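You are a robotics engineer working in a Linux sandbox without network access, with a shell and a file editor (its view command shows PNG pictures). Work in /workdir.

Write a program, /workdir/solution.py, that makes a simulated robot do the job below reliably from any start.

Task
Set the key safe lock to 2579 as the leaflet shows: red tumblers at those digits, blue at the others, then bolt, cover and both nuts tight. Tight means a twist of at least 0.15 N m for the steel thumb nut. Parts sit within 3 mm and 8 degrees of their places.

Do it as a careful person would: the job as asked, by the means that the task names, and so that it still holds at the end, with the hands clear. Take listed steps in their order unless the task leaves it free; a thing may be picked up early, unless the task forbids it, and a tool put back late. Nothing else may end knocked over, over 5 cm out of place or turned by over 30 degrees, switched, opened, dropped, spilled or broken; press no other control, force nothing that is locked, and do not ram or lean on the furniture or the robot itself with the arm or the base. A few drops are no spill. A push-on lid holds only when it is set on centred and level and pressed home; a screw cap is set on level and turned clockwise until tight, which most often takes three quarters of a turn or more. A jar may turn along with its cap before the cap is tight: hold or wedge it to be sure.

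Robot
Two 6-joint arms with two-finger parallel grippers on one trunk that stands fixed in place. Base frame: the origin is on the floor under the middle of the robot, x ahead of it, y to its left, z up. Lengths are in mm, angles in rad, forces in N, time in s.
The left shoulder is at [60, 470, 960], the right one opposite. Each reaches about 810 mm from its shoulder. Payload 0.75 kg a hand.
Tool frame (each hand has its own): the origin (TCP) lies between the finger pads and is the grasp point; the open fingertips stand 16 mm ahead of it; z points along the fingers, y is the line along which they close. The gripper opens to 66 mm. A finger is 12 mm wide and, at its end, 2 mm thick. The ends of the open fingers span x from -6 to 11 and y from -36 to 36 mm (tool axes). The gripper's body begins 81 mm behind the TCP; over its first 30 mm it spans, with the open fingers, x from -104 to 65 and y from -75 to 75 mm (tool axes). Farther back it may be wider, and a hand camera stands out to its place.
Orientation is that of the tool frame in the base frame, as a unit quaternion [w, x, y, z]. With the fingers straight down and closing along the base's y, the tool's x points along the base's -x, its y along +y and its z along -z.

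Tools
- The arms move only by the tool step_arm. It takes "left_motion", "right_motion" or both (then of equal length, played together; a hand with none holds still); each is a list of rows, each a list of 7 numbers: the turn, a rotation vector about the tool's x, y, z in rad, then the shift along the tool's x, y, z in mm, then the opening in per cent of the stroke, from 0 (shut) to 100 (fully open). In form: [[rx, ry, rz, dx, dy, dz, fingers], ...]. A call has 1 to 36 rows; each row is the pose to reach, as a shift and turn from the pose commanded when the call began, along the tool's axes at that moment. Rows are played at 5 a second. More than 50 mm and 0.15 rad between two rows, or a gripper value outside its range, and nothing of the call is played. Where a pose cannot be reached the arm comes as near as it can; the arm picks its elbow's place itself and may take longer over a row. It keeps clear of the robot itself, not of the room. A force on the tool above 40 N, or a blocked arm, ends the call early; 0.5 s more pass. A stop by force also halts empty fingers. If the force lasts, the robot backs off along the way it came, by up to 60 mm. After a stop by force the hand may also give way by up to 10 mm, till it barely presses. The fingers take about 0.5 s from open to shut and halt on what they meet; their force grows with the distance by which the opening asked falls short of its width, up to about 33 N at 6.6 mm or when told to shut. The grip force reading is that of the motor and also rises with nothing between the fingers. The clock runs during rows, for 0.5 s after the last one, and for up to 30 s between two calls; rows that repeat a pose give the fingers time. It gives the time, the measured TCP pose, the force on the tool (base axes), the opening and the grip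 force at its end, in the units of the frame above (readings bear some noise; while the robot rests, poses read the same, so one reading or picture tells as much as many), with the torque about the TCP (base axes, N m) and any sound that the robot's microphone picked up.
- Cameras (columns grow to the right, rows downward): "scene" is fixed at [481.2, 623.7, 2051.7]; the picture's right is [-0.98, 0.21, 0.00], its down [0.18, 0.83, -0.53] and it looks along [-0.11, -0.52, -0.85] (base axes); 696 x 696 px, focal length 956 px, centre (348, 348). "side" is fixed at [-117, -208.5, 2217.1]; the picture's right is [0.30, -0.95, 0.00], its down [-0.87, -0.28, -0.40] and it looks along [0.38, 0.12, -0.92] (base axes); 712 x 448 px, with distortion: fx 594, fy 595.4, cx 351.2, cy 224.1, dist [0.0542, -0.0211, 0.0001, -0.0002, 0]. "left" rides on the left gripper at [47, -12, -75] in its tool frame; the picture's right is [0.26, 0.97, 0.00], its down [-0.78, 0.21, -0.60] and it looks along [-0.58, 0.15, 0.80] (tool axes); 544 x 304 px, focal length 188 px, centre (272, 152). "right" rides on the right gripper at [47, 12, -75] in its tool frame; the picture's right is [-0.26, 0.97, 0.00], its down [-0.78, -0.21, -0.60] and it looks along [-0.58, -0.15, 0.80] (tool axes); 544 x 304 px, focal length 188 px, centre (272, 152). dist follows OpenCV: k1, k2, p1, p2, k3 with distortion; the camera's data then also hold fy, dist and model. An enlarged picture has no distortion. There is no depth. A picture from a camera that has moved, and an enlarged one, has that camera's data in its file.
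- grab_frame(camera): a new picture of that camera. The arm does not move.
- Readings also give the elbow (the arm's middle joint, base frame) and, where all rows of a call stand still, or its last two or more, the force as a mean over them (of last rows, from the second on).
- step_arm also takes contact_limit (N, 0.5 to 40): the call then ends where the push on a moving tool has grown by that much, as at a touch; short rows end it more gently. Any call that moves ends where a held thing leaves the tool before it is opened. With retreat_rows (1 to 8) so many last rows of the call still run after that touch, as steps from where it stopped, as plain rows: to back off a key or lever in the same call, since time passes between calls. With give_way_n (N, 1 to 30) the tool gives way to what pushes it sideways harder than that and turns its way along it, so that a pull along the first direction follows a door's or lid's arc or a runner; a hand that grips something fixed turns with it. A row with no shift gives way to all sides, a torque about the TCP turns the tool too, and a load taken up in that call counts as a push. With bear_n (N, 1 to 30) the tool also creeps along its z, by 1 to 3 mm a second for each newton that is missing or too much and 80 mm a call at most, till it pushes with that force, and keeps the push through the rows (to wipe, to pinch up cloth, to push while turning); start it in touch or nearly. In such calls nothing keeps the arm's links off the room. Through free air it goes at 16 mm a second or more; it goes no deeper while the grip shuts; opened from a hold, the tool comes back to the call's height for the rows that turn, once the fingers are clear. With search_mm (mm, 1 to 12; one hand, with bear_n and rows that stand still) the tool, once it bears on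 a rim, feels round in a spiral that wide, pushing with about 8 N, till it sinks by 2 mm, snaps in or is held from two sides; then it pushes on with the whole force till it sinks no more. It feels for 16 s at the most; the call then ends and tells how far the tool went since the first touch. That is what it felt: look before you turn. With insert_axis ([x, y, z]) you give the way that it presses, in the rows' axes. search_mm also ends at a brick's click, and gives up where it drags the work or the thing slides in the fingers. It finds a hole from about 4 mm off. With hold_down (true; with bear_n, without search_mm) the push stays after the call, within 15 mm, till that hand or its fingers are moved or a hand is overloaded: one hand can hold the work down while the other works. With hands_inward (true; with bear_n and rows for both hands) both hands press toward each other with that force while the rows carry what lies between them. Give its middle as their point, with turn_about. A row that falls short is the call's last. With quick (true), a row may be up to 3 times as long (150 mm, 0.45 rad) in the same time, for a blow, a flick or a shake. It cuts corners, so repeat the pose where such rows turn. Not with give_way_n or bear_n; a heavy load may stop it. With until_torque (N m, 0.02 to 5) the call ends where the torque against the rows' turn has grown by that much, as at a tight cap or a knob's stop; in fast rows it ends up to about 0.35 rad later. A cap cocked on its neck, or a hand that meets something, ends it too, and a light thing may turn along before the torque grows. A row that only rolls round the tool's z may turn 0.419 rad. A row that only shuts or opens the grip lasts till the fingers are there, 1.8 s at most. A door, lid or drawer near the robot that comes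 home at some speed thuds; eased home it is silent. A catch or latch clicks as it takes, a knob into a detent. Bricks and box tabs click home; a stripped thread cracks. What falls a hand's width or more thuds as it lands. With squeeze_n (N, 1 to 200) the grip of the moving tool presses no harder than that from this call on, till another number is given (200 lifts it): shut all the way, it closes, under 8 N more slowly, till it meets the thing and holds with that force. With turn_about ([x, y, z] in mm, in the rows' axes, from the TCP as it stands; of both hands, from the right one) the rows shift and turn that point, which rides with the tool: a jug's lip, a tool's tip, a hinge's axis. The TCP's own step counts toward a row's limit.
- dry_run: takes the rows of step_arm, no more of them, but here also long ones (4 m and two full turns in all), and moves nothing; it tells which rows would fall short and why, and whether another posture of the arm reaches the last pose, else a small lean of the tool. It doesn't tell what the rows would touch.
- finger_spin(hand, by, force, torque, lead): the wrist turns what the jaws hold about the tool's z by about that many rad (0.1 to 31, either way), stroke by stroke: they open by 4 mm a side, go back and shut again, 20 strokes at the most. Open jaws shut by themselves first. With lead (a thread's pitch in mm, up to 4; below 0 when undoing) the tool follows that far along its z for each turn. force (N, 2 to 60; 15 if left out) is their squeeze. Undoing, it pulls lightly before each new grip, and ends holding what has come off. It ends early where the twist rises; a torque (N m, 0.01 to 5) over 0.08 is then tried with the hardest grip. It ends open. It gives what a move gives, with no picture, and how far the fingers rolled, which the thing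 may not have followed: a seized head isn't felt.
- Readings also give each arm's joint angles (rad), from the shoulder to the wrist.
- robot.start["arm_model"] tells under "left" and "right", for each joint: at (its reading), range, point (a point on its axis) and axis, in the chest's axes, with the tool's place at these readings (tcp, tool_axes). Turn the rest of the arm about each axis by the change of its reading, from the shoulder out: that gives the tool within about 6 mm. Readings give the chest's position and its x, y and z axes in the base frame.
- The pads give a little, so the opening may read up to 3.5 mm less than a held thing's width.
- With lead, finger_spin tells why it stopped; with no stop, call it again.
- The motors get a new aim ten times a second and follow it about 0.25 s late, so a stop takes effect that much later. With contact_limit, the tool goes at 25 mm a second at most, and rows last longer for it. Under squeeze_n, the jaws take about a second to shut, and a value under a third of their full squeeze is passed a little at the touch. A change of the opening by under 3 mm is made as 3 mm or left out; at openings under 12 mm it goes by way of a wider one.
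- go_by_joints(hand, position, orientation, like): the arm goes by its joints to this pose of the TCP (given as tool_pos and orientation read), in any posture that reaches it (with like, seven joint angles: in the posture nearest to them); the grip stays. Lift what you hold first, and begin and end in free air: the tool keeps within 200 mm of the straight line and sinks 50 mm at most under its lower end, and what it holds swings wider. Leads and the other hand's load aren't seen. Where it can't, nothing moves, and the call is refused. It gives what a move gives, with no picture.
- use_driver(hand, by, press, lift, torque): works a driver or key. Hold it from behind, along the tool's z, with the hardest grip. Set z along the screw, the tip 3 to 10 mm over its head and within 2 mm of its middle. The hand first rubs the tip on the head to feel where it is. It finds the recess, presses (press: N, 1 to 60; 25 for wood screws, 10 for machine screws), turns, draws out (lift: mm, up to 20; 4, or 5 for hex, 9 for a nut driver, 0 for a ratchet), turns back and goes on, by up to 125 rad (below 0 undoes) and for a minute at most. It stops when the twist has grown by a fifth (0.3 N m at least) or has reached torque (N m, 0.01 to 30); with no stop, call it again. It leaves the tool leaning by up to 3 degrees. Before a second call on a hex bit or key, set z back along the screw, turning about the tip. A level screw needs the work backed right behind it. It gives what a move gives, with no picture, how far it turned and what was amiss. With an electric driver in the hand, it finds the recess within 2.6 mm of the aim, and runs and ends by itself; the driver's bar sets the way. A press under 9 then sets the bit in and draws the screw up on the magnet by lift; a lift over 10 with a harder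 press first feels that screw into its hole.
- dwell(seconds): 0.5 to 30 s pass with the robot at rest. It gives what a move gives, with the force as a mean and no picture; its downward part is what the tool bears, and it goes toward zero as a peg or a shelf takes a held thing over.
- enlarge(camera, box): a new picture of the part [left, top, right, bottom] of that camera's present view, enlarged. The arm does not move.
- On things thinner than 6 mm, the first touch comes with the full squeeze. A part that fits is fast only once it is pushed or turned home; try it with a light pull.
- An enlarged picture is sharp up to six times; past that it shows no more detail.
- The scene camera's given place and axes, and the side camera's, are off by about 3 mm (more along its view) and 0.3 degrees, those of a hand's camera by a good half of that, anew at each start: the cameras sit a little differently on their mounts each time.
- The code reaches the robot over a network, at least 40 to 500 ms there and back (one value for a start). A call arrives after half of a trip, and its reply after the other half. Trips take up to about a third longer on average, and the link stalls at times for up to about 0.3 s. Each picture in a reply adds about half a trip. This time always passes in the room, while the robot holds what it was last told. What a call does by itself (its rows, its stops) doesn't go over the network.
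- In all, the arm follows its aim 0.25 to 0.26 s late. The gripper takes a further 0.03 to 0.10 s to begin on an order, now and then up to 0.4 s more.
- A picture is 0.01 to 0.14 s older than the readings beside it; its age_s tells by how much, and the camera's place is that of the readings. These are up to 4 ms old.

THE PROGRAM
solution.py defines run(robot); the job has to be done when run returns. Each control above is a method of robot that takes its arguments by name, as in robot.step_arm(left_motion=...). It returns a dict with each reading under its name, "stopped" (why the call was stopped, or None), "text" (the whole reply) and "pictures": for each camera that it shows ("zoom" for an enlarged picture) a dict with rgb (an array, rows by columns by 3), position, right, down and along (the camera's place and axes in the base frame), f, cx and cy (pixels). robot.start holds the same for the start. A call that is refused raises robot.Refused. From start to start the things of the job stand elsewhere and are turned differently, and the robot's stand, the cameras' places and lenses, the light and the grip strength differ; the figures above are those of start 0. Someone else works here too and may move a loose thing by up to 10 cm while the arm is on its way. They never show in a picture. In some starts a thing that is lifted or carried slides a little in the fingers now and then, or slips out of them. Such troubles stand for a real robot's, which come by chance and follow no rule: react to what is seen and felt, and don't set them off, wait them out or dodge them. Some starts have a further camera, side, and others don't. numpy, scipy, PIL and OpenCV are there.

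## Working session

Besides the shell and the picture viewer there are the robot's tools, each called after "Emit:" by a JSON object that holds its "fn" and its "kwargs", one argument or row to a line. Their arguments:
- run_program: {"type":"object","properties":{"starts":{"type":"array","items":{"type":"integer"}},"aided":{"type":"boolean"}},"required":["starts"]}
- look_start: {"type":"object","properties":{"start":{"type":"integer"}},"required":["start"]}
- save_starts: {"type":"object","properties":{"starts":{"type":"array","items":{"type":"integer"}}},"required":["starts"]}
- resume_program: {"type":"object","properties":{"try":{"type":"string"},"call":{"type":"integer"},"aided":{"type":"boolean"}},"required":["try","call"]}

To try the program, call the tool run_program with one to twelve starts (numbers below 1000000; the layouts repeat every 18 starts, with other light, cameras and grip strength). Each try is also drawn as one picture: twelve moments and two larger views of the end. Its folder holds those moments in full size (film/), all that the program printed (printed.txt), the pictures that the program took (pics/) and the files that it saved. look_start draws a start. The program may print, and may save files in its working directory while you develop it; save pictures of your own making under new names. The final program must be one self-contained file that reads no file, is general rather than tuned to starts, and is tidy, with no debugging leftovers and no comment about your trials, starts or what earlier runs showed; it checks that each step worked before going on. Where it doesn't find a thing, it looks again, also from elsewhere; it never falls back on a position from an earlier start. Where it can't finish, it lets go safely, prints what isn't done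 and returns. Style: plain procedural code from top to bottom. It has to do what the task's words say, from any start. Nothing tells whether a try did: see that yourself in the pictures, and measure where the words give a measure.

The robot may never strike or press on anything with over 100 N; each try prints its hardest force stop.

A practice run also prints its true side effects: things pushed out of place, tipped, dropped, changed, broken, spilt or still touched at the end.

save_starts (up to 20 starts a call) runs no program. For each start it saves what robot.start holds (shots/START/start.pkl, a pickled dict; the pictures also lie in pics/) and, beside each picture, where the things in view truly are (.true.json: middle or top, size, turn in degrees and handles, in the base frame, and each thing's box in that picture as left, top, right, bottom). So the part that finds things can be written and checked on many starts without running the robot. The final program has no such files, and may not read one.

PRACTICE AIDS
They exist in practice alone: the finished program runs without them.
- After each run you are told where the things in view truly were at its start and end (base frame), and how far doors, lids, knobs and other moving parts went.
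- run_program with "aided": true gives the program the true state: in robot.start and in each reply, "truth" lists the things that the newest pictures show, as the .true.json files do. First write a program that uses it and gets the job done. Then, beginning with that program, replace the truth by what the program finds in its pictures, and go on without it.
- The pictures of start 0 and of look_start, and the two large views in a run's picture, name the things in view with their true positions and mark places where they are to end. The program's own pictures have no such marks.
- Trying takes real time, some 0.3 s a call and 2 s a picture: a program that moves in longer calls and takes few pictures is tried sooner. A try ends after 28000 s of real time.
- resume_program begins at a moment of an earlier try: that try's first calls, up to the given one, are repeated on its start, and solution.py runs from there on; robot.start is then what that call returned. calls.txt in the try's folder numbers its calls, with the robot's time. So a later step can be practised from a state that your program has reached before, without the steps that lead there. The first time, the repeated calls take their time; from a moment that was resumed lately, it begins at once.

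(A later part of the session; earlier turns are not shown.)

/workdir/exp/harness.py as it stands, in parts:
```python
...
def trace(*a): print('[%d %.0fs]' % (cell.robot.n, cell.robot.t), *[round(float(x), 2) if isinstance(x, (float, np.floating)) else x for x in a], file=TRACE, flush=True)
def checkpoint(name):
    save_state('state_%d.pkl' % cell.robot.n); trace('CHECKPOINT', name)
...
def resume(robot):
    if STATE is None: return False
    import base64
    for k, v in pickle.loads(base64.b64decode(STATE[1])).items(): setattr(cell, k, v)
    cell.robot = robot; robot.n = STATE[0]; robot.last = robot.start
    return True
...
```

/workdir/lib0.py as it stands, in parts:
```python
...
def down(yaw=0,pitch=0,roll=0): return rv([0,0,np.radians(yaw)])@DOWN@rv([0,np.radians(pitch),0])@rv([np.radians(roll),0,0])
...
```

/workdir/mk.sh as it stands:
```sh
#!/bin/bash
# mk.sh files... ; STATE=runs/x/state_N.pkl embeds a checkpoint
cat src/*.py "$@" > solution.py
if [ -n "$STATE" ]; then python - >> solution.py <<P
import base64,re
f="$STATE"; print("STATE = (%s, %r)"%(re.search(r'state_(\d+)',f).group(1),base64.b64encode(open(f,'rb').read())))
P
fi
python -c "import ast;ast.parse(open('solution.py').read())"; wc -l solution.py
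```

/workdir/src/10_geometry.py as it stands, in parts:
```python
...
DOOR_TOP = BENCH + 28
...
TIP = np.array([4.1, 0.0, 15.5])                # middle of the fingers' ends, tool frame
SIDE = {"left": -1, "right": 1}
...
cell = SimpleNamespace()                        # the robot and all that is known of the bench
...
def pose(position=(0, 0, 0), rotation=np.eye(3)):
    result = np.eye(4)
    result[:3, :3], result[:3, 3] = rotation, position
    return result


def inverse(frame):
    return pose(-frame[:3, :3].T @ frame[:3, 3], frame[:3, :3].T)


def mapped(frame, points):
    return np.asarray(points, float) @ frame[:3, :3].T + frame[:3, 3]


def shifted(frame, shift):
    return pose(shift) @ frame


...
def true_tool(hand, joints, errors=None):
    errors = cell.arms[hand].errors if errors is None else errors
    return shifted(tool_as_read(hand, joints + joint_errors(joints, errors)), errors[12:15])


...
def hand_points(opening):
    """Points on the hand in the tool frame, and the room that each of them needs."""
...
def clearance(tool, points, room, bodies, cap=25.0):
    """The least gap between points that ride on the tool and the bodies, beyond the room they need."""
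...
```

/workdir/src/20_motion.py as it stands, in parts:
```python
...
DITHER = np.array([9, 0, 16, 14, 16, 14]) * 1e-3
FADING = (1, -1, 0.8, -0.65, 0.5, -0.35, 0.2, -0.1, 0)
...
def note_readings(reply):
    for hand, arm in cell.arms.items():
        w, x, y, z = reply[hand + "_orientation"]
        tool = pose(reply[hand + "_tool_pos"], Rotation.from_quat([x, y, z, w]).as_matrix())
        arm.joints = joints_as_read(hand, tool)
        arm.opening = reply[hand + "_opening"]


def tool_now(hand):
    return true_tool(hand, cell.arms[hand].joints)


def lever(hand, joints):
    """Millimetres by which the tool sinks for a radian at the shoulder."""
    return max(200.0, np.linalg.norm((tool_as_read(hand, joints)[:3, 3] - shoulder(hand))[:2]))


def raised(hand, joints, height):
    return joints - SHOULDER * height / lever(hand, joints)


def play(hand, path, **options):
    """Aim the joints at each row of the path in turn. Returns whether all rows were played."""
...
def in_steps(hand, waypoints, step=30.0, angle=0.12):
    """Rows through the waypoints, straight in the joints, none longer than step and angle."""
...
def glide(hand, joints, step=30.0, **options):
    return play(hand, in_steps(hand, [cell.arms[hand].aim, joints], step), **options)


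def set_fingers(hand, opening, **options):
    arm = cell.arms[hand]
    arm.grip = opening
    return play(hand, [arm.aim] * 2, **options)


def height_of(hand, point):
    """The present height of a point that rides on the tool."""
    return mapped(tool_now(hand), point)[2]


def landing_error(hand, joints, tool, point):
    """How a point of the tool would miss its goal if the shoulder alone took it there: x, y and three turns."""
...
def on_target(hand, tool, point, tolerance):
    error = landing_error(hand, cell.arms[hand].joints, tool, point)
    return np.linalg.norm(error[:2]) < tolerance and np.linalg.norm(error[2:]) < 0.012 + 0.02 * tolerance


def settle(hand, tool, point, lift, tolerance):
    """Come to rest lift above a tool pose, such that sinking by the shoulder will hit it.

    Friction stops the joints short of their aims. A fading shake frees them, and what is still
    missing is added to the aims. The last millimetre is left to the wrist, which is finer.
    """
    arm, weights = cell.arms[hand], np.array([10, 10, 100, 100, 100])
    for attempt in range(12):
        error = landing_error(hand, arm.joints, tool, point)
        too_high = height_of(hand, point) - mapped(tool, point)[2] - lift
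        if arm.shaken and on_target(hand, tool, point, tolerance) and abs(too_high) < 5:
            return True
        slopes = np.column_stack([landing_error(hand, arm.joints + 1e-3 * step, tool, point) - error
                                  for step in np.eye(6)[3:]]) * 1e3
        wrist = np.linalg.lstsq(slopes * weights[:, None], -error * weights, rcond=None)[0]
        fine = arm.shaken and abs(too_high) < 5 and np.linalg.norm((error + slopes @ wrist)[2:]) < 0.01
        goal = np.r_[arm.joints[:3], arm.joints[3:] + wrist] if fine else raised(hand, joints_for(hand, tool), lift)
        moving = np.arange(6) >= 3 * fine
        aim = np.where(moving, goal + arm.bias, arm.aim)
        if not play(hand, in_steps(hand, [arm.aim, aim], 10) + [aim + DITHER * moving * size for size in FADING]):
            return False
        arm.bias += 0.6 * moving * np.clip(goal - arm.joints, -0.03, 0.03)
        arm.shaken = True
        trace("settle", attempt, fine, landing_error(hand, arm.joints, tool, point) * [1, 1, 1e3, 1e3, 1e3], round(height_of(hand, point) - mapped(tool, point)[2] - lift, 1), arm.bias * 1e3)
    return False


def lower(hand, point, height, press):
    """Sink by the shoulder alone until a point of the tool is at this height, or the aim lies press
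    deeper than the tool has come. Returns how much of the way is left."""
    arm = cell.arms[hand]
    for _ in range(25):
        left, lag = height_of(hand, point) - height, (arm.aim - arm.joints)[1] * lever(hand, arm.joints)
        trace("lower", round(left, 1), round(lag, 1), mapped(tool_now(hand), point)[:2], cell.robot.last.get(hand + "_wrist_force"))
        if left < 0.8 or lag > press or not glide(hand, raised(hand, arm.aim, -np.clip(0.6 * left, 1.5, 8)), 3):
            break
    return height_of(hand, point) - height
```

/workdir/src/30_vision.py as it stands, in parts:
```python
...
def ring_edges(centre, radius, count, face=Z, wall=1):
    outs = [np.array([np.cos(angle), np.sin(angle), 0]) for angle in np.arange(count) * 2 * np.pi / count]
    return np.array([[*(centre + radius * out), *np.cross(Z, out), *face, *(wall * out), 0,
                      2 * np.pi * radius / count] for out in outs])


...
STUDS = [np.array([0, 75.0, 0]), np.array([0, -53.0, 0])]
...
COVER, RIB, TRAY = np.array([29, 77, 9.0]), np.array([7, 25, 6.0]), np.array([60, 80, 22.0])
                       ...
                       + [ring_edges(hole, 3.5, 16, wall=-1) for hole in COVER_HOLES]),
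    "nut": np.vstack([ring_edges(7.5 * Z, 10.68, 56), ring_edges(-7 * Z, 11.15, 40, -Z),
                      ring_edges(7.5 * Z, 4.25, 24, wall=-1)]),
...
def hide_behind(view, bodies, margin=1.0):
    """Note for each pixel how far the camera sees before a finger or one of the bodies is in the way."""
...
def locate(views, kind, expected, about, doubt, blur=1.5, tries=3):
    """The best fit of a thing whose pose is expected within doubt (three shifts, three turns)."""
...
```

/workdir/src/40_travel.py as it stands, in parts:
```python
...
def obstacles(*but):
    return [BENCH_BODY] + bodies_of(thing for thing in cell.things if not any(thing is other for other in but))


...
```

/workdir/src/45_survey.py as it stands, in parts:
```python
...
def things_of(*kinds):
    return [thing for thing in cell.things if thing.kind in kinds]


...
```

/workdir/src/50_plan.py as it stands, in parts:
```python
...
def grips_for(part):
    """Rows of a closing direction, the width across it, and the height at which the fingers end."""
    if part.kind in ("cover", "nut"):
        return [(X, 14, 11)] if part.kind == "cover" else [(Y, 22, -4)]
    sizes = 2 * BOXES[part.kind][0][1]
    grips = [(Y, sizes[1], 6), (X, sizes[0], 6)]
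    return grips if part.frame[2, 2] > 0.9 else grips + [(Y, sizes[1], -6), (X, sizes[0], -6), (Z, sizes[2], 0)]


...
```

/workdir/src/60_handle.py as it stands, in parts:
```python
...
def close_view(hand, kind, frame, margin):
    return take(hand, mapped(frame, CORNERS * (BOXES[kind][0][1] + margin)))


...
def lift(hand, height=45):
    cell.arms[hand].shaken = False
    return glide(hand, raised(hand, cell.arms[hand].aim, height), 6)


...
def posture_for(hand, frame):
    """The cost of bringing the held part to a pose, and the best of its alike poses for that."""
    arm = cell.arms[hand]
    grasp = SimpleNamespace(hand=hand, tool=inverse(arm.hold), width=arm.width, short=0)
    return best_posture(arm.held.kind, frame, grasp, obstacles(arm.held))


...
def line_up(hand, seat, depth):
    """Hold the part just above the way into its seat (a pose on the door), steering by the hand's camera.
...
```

View /workdir/v/a.png

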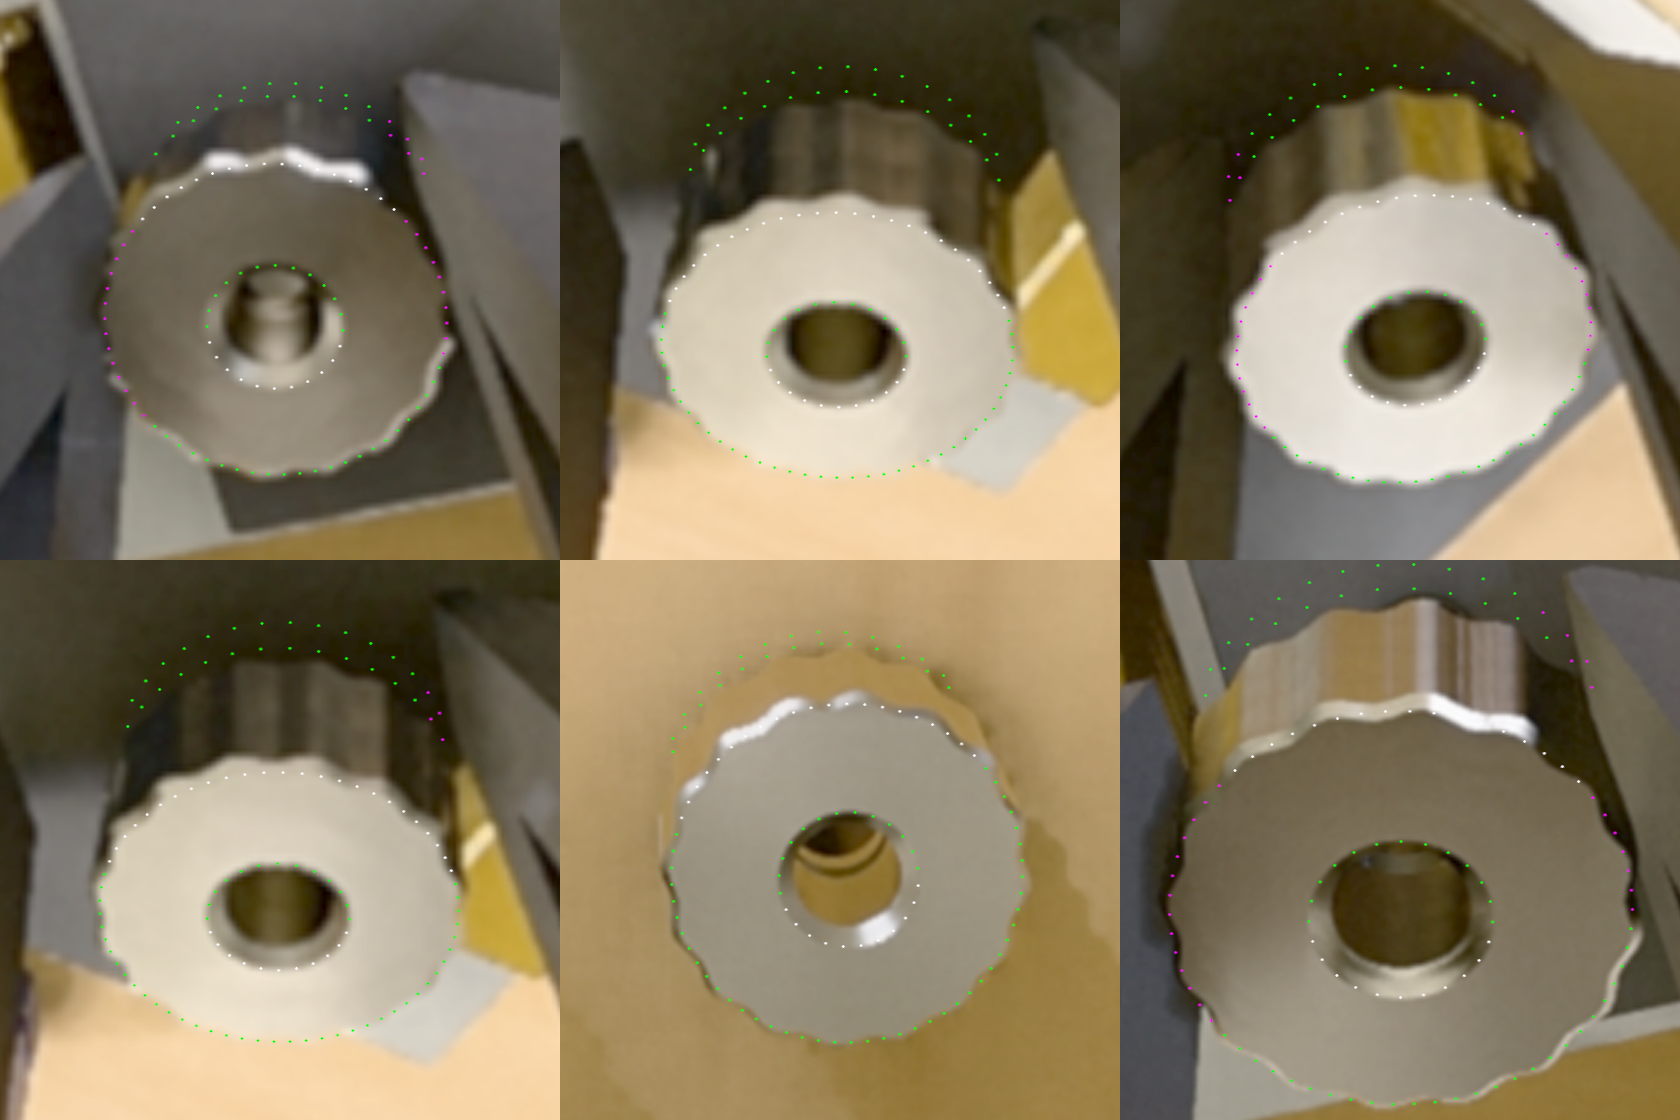

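```bash
cd /workdir && mkdir -p old && cp -r src old/src_1 && python - <<'E'
def sub(f,a,b,n=1):
    s=open(f).read(); assert s.count(a)>=1,(f,a); open(f,'w').write(s.replace(a,b))
sub('src/30_vision.py',"ring_edges(-7 * Z, 11.15, 40, -Z)","ring_edges(-3.3 * Z, 11.2, 40, -Z)")
sub('src/20_motion.py','''        arm.opening = reply[hand + "_opening"]
''','''        arm.opening = reply[hand + "_opening"]
        arm.twist = -reply[hand + "_wrist_torque"] @ tool[:3, 2]
'''.replace("-reply[hand + \"_wrist_torque\"] @ tool[:3, 2]","-np.dot(reply[hand + \"_wrist_torque\"], tool[:3, 2])"))
sub('src/20_motion.py','''        if not play(hand, in_steps(hand, [arm.aim, aim], 10) + [aim + DITHER * moving * size for size in FADING]):
''','''        way = [arm.aim, raised(hand, aim, 30), aim] if too_high <= -5 else [arm.aim, aim]
        if not play(hand, in_steps(hand, way, 10) + [aim + DITHER * moving * size for size in FADING]):
''')
sub('src/20_motion.py','''def lower(hand, point, height, press):''','''def pressing(hand):
    """By how much the shoulder's aim lies deeper than the tool has come."""
    arm = cell.arms[hand]
    return (arm.aim - arm.joints)[1] * lever(hand, arm.joints)


def ease(hand, press=0.0):
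    """Take back the aim until the tool presses no harder than this."""
    if pressing(hand) > press + 1:
        glide(hand, raised(hand, cell.arms[hand].aim, pressing(hand) - press))


def lower(hand, point, height, press):''')
sub('src/20_motion.py',"left, lag = height_of(hand, point) - height, (arm.aim - arm.joints)[1] * lever(hand, arm.joints)","left, lag = height_of(hand, point) - height, pressing(hand)")
sub('src/50_plan.py',"[(Y, 22, -4)]","[(Y, 22, -2)]")
E
cat > src/65_screw.py <<'E'


# ---------------------------------------------------------------- screwing a nut down

NUT_OPENING, PITCH = 35.0, 1.0
COVER_TOP = DOOR_TOP + 2 * COVER[2]
GRIP_POINT = np.array([0, 0, TIP[2] - 4.5])     # on the roll axis, in the middle of the fingers' hold on a nut


def rolled(hand, joints, angle):
    """The joints with the tool turned about its own axis; clockwise for a tool that points down."""
    return joints + np.eye(6)[5] * SIDE[hand] * angle


def stroke_room(hand, nut, way):
    """How far the hand can roll this way round the nut, clear of all else and with its fingers about level."""
    points, room = hand_points(NUT_OPENING)
    bodies = obstacles(nut, cell.door, *things_of("cover"))
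    for angle in np.arange(0, 2 * np.pi, 0.05):
        joints = rolled(hand, cell.arms[hand].aim, way * (angle + 0.05))
        tool = true_tool(hand, joints)
        if way * SIDE[hand] * joints[5] > 2.95 or abs(tool[2, 1]) > 0.17 or clearance(tool, points, room, bodies) < 3:
            break
    return way * angle


def find_nut(hand, nut):
    """Measure where the nut is between the open fingers. Returns whether it was made out."""
    view = close_view(hand, "nut", nut.frame, 12)
    hide_behind(view, [])
    found = locate([view], "nut", nut.frame, pose(nut.frame[:3, 3]), [2, 2, 1, 0.003, 0.003, 0.003], 1.0)
    trace("nut", found.share, found.length, found.change[:3], found.frame[2, 3])
    if found.share > 0.6:
        nut.frame = pose(found.frame[:3, 3])
    return found.share > 0.6


def regrip(hand, nut):
    """Centre the open fingers on the nut, clear of the cover, and shut them. Returns whether they hold it."""
    arm = cell.arms[hand]
    for _ in range(4):
        if not find_nut(hand, nut):
            return False
        tool = tool_now(hand)
        lean = np.hypot(*tool[:2, 2])
        height = max(nut.frame[2, 3] + 2.5, COVER_TOP + 9 + 18 * lean)
        tool = shifted(tool, [*nut.frame[:2, 3], height] - mapped(tool, GRIP_POINT))
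        too_high = height_of(hand, GRIP_POINT) - height
        trace("regrip", landing_error(hand, arm.joints, tool, GRIP_POINT)[:2], too_high, lean)
        if too_high < -2.5 or not on_target(hand, tool, GRIP_POINT, 1.5):
            lift(hand)
            settle(hand, tool, GRIP_POINT, 20, 0.7)
        elif too_high < 1.5:
            set_fingers(hand, 0)
            return abs(arm.opening - 21.3) < 2
        lower(hand, GRIP_POINT, height + 0.5, 6)
    return False


def screw_down(hand, nut):
    """Turn the held nut down its stud, stroke by stroke. Returns whether it twice stood fast against the twist."""
    arm, turned, stalls = cell.arms[hand], 0.0, 0
    nut.frame = pose((tool_now(hand) @ arm.hold)[:3, 3])
    ease(hand, 3)
    while turned < 20 * np.pi:
        start, stroke = arm.joints[5], stroke_room(hand, nut, 1)
        aim = raised(hand, rolled(hand, arm.aim, stroke), -PITCH * stroke / (2 * np.pi))
        path = in_steps(hand, [arm.aim, aim], angle=0.12 if turned < 9 * np.pi else 0.06)
        free = play(hand, path, until_torque=0.2)
        turned += abs(arm.joints[5] - start)
        trace("stroke", stroke, arm.joints[5] - start, turned / 2 / np.pi, free, arm.twist, (arm.aim - arm.joints) * 1e3, height_of(hand, TIP)); tell()
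        if not free:
            for k in range(5):
                play(hand, [rolled(hand, arm.aim, 0.02)] * 2); trace("more", arm.joints[5], arm.twist, (arm.aim - arm.joints) * 1e3); tell()
        stalls = 0 if free else stalls + 1
        ease(hand)
        set_fingers(hand, NUT_OPENING)
        if stalls == 2:
            return True
        glide(hand, rolled(hand, arm.aim, stroke_room(hand, nut, -1)))
        checkpoint("regrip %.2f" % turned)
        if not regrip(hand, nut):
            return False
    return False
E
cat > exp/j3.py <<'E'
def run(robot):
    resume(robot)
    D = cell.door.frame; h = "right"; arm = cell.arms[h]
    goal = D @ pose(STUDS[1] + 25.5 * Z)
    end = posture_for(h, goal)[1]
    foot, rim = line_up(h, inverse(D) @ end, 13)
    lower(h, foot, rim - 8, 6)
    checkpoint("spin")
    print(screw_down(h, arm.held))
E
cat >> exp/harness.py <<'E'
def tell():
    cell.robot.grab_frame(camera="scene"); T = cell.robot.truth
    cell.robot.grab_frame(camera="right"); T = T + cell.robot.truth
    trace("    truth", sorted({(t['name'][-4:], *t['centre'], t['yaw']) for t in T if t['name'] in ('steel thumb nut', 'key safe door') and t['centre'][2] > 925}))
E
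STATE=runs/016_start11/state_531.pkl ./mk.sh exp/common.py exp/j3.py exp/harness.py
```

```text
1539 solution.py
```

Emit:
{"fn": "resume_program", "kwargs": {
  "try": "016_start11",
  "call": 531,
  "aided": true
}}

```text
start 11: the program ran to its end; ended at 1255 s after 163 calls; force stops 0; side effects: none; picture: runs/018_start11/film.png
truly, at the start (base frame, mm): blue tumbler middle [358.0, -75.0, 919.0], turned -107.0 degrees; red tumbler middle [387.0, 98.0, 925.0], turned -90.0 degrees; blue tumbler middle [292.0, -251.0, 919.0], turned 118.0 degrees; blue tumbler middle [286.0, 63.0, 919.0], turned -154.0 degrees; red tumbler middle [285.0, -32.0, 919.0], turned 84.0 degrees; blue tumbler middle [387.0, 64.0, 925.0], turned -90.0 degrees; red tumbler middle [297.0, -57.0, 919.0], turned -91.0 degrees; blue tumbler middle [295.0, -163.0, 919.0], turned -155.0 degrees; red tumbler middle [287.0, 14.0, 919.0], turned -151.0 degrees; blue tumbler middle [387.0, 30.0, 925.0], turned -90.0 degrees; brass latch bolt middle [350.0, -364.0, 919.0], turned -80.0 degrees; black lock cover middle [407.0, -450.0, 920.0], turned 177.0 degrees; steel thumb nut middle [279.0, -325.0, 912.0], turned -145.0 degrees; steel thumb nut middle [285.0, -378.0, 912.0], turned -126.0 degrees; tumbler block middle [363.0, 30.0, 912.0], turned -90.0 degrees; key safe door middle [373.0, -196.0, 934.0], turned -90.0 degrees
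truly, at the end (base frame, mm): blue tumbler middle [292.0, -251.0, 919.0], turned 118.0 degrees; blue tumbler middle [286.0, 63.0, 919.0], turned -154.0 degrees; blue tumbler middle [387.0, 62.0, 925.0], turned -90.0 degrees; blue tumbler middle [295.0, -163.0, 919.0], turned -155.0 degrees; blue tumbler middle [387.0, 28.0, 925.0], turned -90.0 degrees; brass latch bolt middle [377.0, -274.0, 933.0], turned -89.0 degrees; black lock cover middle [375.0, -183.0, 948.0], turned -89.0 degrees; steel thumb nut middle [376.0, -248.0, 959.0], turned -91.0 degrees; steel thumb nut middle [285.0, -378.0, 912.0], turned -126.0 degrees; key safe door middle [376.0, -195.0, 934.0], turned -89.0 degrees; key safe leaflet middle [552.0, -156.0, 1038.0], turned -88.0 degrees; guide book drawer middle [402.0, -350.0, 787.0], slid to 0.0 (shut 0.0, open 275.0); tumbler block middle [363.0, 29.0, 912.0], turned -90.0 degrees; door key middle [418.0, 250.0, 912.0], turned -70.0 degrees; key tray middle [418.0, 250.0, 927.0], turned -85.0 degrees; red push cap middle [353.0, -583.0, 911.0], turned -90.0 degrees
truly, parts that move: guide book drawer slides from 0 (shut) to 275 (open) mm: 0 at the start, 0 to 0 on the way, 0 at the end
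False
calls 694 time 1254.8
```

```bash
cd /workdir && cat runs/018_start11/trace.txt | cut -c1-200
```

```text
[532 0s] hold 0.87 80.97 [ -0.22   0.04   0.1    2.98 -18.33  -0.4 ] 21.1
[533 0s] door 1.0 142.31 [ 0.43  0.05  0.02 -1.15 -4.59 -1.23]
[533 0s] error [  0.21  -1.47  21.09 -43.75  -7.15]
[534 943s] settle 0 False [-1.29 -1.64 -6.86  4.08  0.25] 0.5 [-0.46 -3.25  3.39 -0.04  0.73 -1.33]
[535 946s] settle 1 True [ 0.1   0.11  3.19 -2.01 -0.16] 0.6 [-0.46 -3.25  3.39 -1.24  1.76 -0.52]
[536 946s] hold 0.84 78.57 [ -0.35  -0.1    0.33   3.12 -13.26   1.23] 21.1
[537 946s] door 1.0 135.67 [-0.57  0.58  0.54 -0.4  -1.09 -2.1 ]
[537 946s] error [  1.4   -0.52   0.38 -20.44  -0.54]
[538 949s] settle 0 False [-0.71  0.03 -0.36  0.11  1.93] -0.9 [-1.21 -3.74  2.13 -1.09  1.89 -0.16]
[539 952s] settle 1 True [-0.51 -0.2  -3.22  1.24 -1.9 ] -0.5 [-1.21 -3.74  2.13 -1.3  -1.49 -1.4 ]
[540 954s] settle 2 True [ 0.13  0.08 -2.91 -1.09  2.06] -0.6 [-1.21 -3.74  2.13 -0.95 -1.94 -0.46]
[541 954s] hold 0.9 82.64 [-0.12 -0.03  0.19  2.51 -3.46  0.51] 21.1
[542 954s] door 1.0 137.19 [-0.52  0.52  0.31 -0.19 -0.58 -2.07]
[542 954s] error [ 0.19  0.11 -5.77 -4.9   1.59]
[542 954s] lower 17.5 -2.2 [ 364.65 -259.06] None
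[543 956s] lower 12.9 1.2 [ 364.88 -258.97] [-4.6, -2.4, 2.5]
[544 958s] lower 4.4 1.1 [ 365.02 -258.99] [-6.0, -4.6, 0.2]
[545 958s] lower 1.9 0.1 [ 365.27 -259.2 ] [-6.2, -3.4, 7.6]
[546 959s] lower 1.9 1.7 [ 365.27 -259.3 ] [-7.1, -3.9, 1.1]
[547 960s] lower 1.9 3.1 [ 365.37 -259.3 ] [-5.7, -3.2, 4.6]
[548 961s] lower 1.9 4.6 [ 365.37 -259.3 ] [-9.7, -7.6, 3.9]
[549 962s] lower 1.9 6.0 [ 365.47 -259.3 ] [-11.1, -8.8, 8.3]
[549 962s] CHECKPOINT spin
[552 968s] stroke 2.35 2.34 0.37 True 0.05 [ 0.59  3.94 11.39  0.51 -0.81 11.39] 960.13
[554 968s]     truth [(' nut', 374.0, -248.0, 965.0, 151.0), ('door', 374.0, -195.0, 934.0, -90.0)]
[559 983s] CHECKPOINT regrip 2.34
[560 983s] nut 0.95 111.96 [ 0.8   0.14 -0.53] 965.17
[560 983s] regrip [-0.85  0.25] -5.19 0.05
[562 988s] settle 0 False [-0.    0.15 -0.89  1.19  1.77] 1.7 [-1.45 -1.82  3.16 -0.87 -3.09  0.33]
[562 988s] lower 21.2 -0.2 [ 365.45 -259.5 ] [-6.6, -3.1, -0.1]
[563 990s] lower 14.3 1.2 [ 366.35 -259.08] [-7.2, -5.3, 0.2]
[564 991s] lower 5.7 0.1 [ 367.08 -258.64] [-11.1, -7.9, -3.8]
[565 992s] lower 3.1 0.9 [ 367.1  -258.96] [-9.0, -6.2, -2.1]
[566 993s] lower 2.6 2.4 [ 367.21 -258.87] [-6.1, -3.2, 1.0]
[567 993s] lower -0.5 0.6 [ 367.13 -258.63] [-6.5, -5.9, -0.1]
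[568 993s] nut 0.94 111.89 [-0.17  0.02 -0.16] 965.01
[568 993s] regrip [0.98 0.4 ] 0.19 0.05
[572 1008s] stroke 5.85 5.84 1.3 True 0.01 [-0.49 -1.28  6.42 -1.73  5.26  6.51] 961.27
[574 1008s]     truth [(' nut', 375.0, -248.0, 964.0, -173.0), ('door', 375.0, -195.0, 934.0, -90.0)]
[578 1022s] CHECKPOINT regrip 8.18
[579 1022s] nut 0.94 110.76 [ 1.68  0.19 -0.7 ] 964.31
[579 1022s] regrip [-0.09  0.52] -1.5 0.05
[583 1036s] stroke 5.85 5.84 2.23 True 0.01 [-0.88 -3.59  6.76 -1.24  1.5  12.3 ] 959.53
[585 1036s]     truth [(' nut', 375.0, -248.0, 963.0, -137.0), ('door', 375.0, -195.0, 934.0, -89.0)]
[589 1050s] CHECKPOINT regrip 14.02
[590 1050s] nut 0.87 102.53 [ 0.28  0.08 -0.73] 963.58
[590 1050s] regrip [-0.62  0.4 ] -2.26 0.06
[594 1064s] stroke 5.85 5.84 3.16 True 0.07 [-0.29 -3.85  4.87 -1.67  4.03  9.23] 957.93
[596 1064s]     truth [(' nut', 375.0, -248.0, 962.0, -100.0), ('door', 375.0, -195.0, 934.0, -89.0)]
[600 1078s] CHECKPOINT regrip 19.86
[601 1078s] nut 0.91 109.64 [-0.02  0.2  -1.03] 962.54
[601 1078s] regrip [0.66 0.48] -2.53 0.06
[603 1083s] settle 0 False [ 1.37  0.24  3.45 -4.86  2.92] 0.7 [-0.59 -0.7   3.31 -0.81  0.28  3.  ]
[604 1086s] settle 1 True [ 0.24 -0.28  0.62  1.8   1.12] 0.2 [-0.59 -0.7   3.31 -0.05 -0.38  3.72]
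[604 1086s] lower 19.7 -0.8 [ 367.66 -259.29] [0.7, 0.6, 3.8]
[605 1087s] lower 14.1 2.4 [ 367.77 -259.15] [-3.9, -4.2, 1.2]
[606 1088s] lower 4.4 -0.4 [ 368.55 -258.84] [-8.3, -6.6, -3.2]
[607 1089s] lower 1.9 0.2 [ 368.73 -258.87] [-8.6, -6.9, -2.3]
[608 1090s] lower 1.3 0.3 [ 368.68 -258.7 ] [-3.7, -3.9, 1.8]
[609 1091s] lower 0.8 1.3 [ 368.89 -258.51] [-1.2, -0.5, 3.8]
[610 1091s] nut 0.89 105.49 [0.25 0.14 0.02] 962.56
[610 1091s] regrip [ 0.55 -0.1 ] 1.25 0.05
[614 1105s] stroke 5.85 5.84 4.09 True 0.05 [ 0.19  0.39  6.31 -2.09  1.25  8.69] 959.46
[616 1105s]     truth [(' nut', 376.0, -248.0, 961.0, -65.0), ('door', 375.0, -195.0, 934.0, -89.0)]
[620 1119s] CHECKPOINT regrip 25.71
[621 1119s] nut 0.9 106.12 [ 0.3  -0.11 -0.83] 961.73
[621 1119s] regrip [-0.15  0.47] -1.59 0.06
[625 1133s] stroke 5.85 5.84 5.02 True 0.05 [-0.61 -3.09  6.66 -0.86  2.43 10.19] 957.24
[627 1133s]     truth [(' nut', 376.0, -248.0, 960.0, -29.0), ('door', 375.0, -195.0, 934.0, -89.0)]
[631 1147s] CHECKPOINT regrip 31.55
[632 1147s] nut 0.95 113.72 [ 0.12  0.33 -0.95] 960.78
[632 1147s] regrip [-0.21  0.28] -1.95 0.07
[639 1173s] stroke 5.85 5.84 5.95 True 0.04 [-1.34 -6.21  7.49 -0.14  0.83  9.27] 955.31
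[641 1173s]     truth [(' nut', 376.0, -248.0, 959.0, 6.0), ('door', 375.0, -195.0, 934.0, -89.0)]
[645 1187s] CHECKPOINT regrip 37.39
[646 1187s] nut 0.91 109.64 [ 0.17 -0.33 -0.68] 960.11
[646 1187s] regrip [-0.71  0.31] -3.46 0.07
[648 1193s] settle 0 False [-0.74 -0.04  0.36  1.92 -1.11] 0.3 [-0.7   0.59  2.35 -0.93 -0.89  3.14]
[649 1195s] settle 1 True [ 0.22 -0.03  0.08 -1.12 -3.06] -0.9 [-0.7   0.59  2.35 -0.92 -1.54  1.5 ]
[649 1195s] lower 18.6 -1.0 [ 368.63 -258.89] [-9.9, -8.8, -4.5]
[650 1196s] lower 12.3 0.2 [ 369.1  -258.58] [-7.7, -6.3, -0.9]
[651 1198s] lower 5.6 1.2 [ 369.71 -258.09] [-6.0, -3.8, -0.4]
[652 1199s] lower 3.0 1.5 [ 369.95 -257.95] [-4.6, -2.4, 1.3]
[653 1200s] lower 0.9 1.2 [ 370.01 -257.95] [-4.8, -4.5, 0.0]
[654 1200s] lower 0.6 2.3 [ 370.1  -257.98] [-1.4, -1.0, 4.2]
[655 1200s] nut 0.95 113.72 [ 0.05  0.22 -0.02] 960.08
[655 1200s] regrip [1.13 0.31] 1.16 0.07
[658 1213s] !! step_arm stopped in row 17 (right hand): the torque grew by the amount asked; the commanded pose is now the measured one []
[658 1213s] stroke 5.85 2.02 6.27 False -0.15 [-0.7   0.59  2.35 -0.92 -1.54  1.5 ] 957.85
[660 1213s]     truth [(' nut', 376.0, -248.0, 959.0, -90.0), ('door', 376.0, -195.0, 934.0, -89.0)]
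[661 1215s] more -0.9 0.07 [-0.91  0.96  2.19 -0.82 -1.71 24.11]
[663 1215s]     truth [(' nut', 376.0, -248.0, 959.0, -90.0), ('door', 376.0, -195.0, 934.0, -89.0)]
[664 1216s] more -0.88 0.29 [-1.36 -0.44  3.97  0.78 -4.14 27.79]
[666 1216s]     truth [(' nut', 376.0, -248.0, 959.0, -90.0), ('door', 376.0, -195.0, 934.0, -89.0)]
[667 1218s] more -0.88 0.32 [-0.86  0.95  2.16  0.2  -1.85 39.87]
[669 1218s]     truth [(' nut', 376.0, -248.0, 959.0, -90.0), ('door', 376.0, -195.0, 934.0, -89.0)]
[670 1219s] more -0.85 0.3 [-1.15  0.13  3.15  1.29 -4.27 32.47]
[672 1219s]     truth [(' nut', 376.0, -248.0, 959.0, -91.0), ('door', 376.0, -195.0, 934.0, -89.0)]
[673 1220s] more -0.82 0.34 [-1.33  1.46  1.38  2.07 -2.08 27.98]
[675 1220s]     truth [(' nut', 376.0, -248.0, 959.0, -91.0), ('door', 376.0, -195.0, 934.0, -89.0)]
[677 1226s] CHECKPOINT regrip 39.40
[678 1226s] nut 0.9 108.44 [-0.04  0.11 -0.2 ] 959.88
[678 1226s] regrip [-1.04 -1.78] -0.07 0.08
[680 1232s] settle 0 False [ 0.86  0.59  6.8  -4.83 12.33] 2.9 [-0.09  6.25  1.02 -2.08  3.17  9.9 ]
[681 1235s] settle 1 True [-0.33 -0.02  2.85  0.59  0.38] 2.8 [-0.09  6.25  1.02 -2.49  2.43 10.29]
[681 1235s] lower 22.3 3.8 [ 367.9  -258.68] [-4.8, -2.6, -1.9]
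[682 1236s] lower 17.3 6.6 [ 368.63 -258.06] [-1.5, -0.8, 3.3]
[683 1236s] nut 0.86 101.98 [0.14 0.32 0.61] 960.49
[683 1236s] regrip [0.   0.11] 17.2 0.04
[685 1242s] settle 0 False [-0.26 -0.73 -1.01  4.41 -3.79] 1.4 [ 1.17  8.08  1.59 -3.51 -0.17  9.46]
[686 1244s] settle 1 True [-0.04  0.47  1.97  2.26  4.3 ] 1.2 [ 1.17  8.08  1.59 -2.85 -0.12 10.95]
[686 1244s] lower 20.7 3.2 [ 368.4  -257.83] [-5.3, -3.5, -0.2]
[687 1246s] lower 16.4 7.5 [ 369.3  -257.09] [2.3, 2.2, 6.7]
[688 1246s] nut 0.88 104.3 [ 0.39 -0.02  0.36] 960.85
[688 1246s] regrip [0.26 1.09] 16.56 0.03
[690 1252s] settle 0 False [-0.54  0.05  2.97 -0.59  2.22] 0.8 [ 1.35 11.   -0.6  -4.22  1.69 12.85]
[690 1252s] lower 20.3 5.0 [ 368.29 -258.27] [-3.5, -1.8, 2.6]
[691 1253s] lower 13.1 5.6 [ 368.86 -257.9 ] [-5.8, -3.8, 0.1]
[692 1254s] lower 4.3 4.7 [ 368.41 -258.63] [-9.3, -7.9, -4.4]
[693 1255s] lower 3.3 6.3 [ 368.82 -258.24] [-3.9, -3.4, 3.2]
[694 1255s] nut 0.87 103.01 [-0.18 -0.38 -0.53] 960.32
[694 1255s] regrip [-0.42  0.06] 4.31 0.04
[694 1255s] lower 3.8 6.3 [ 368.82 -258.24] None
```

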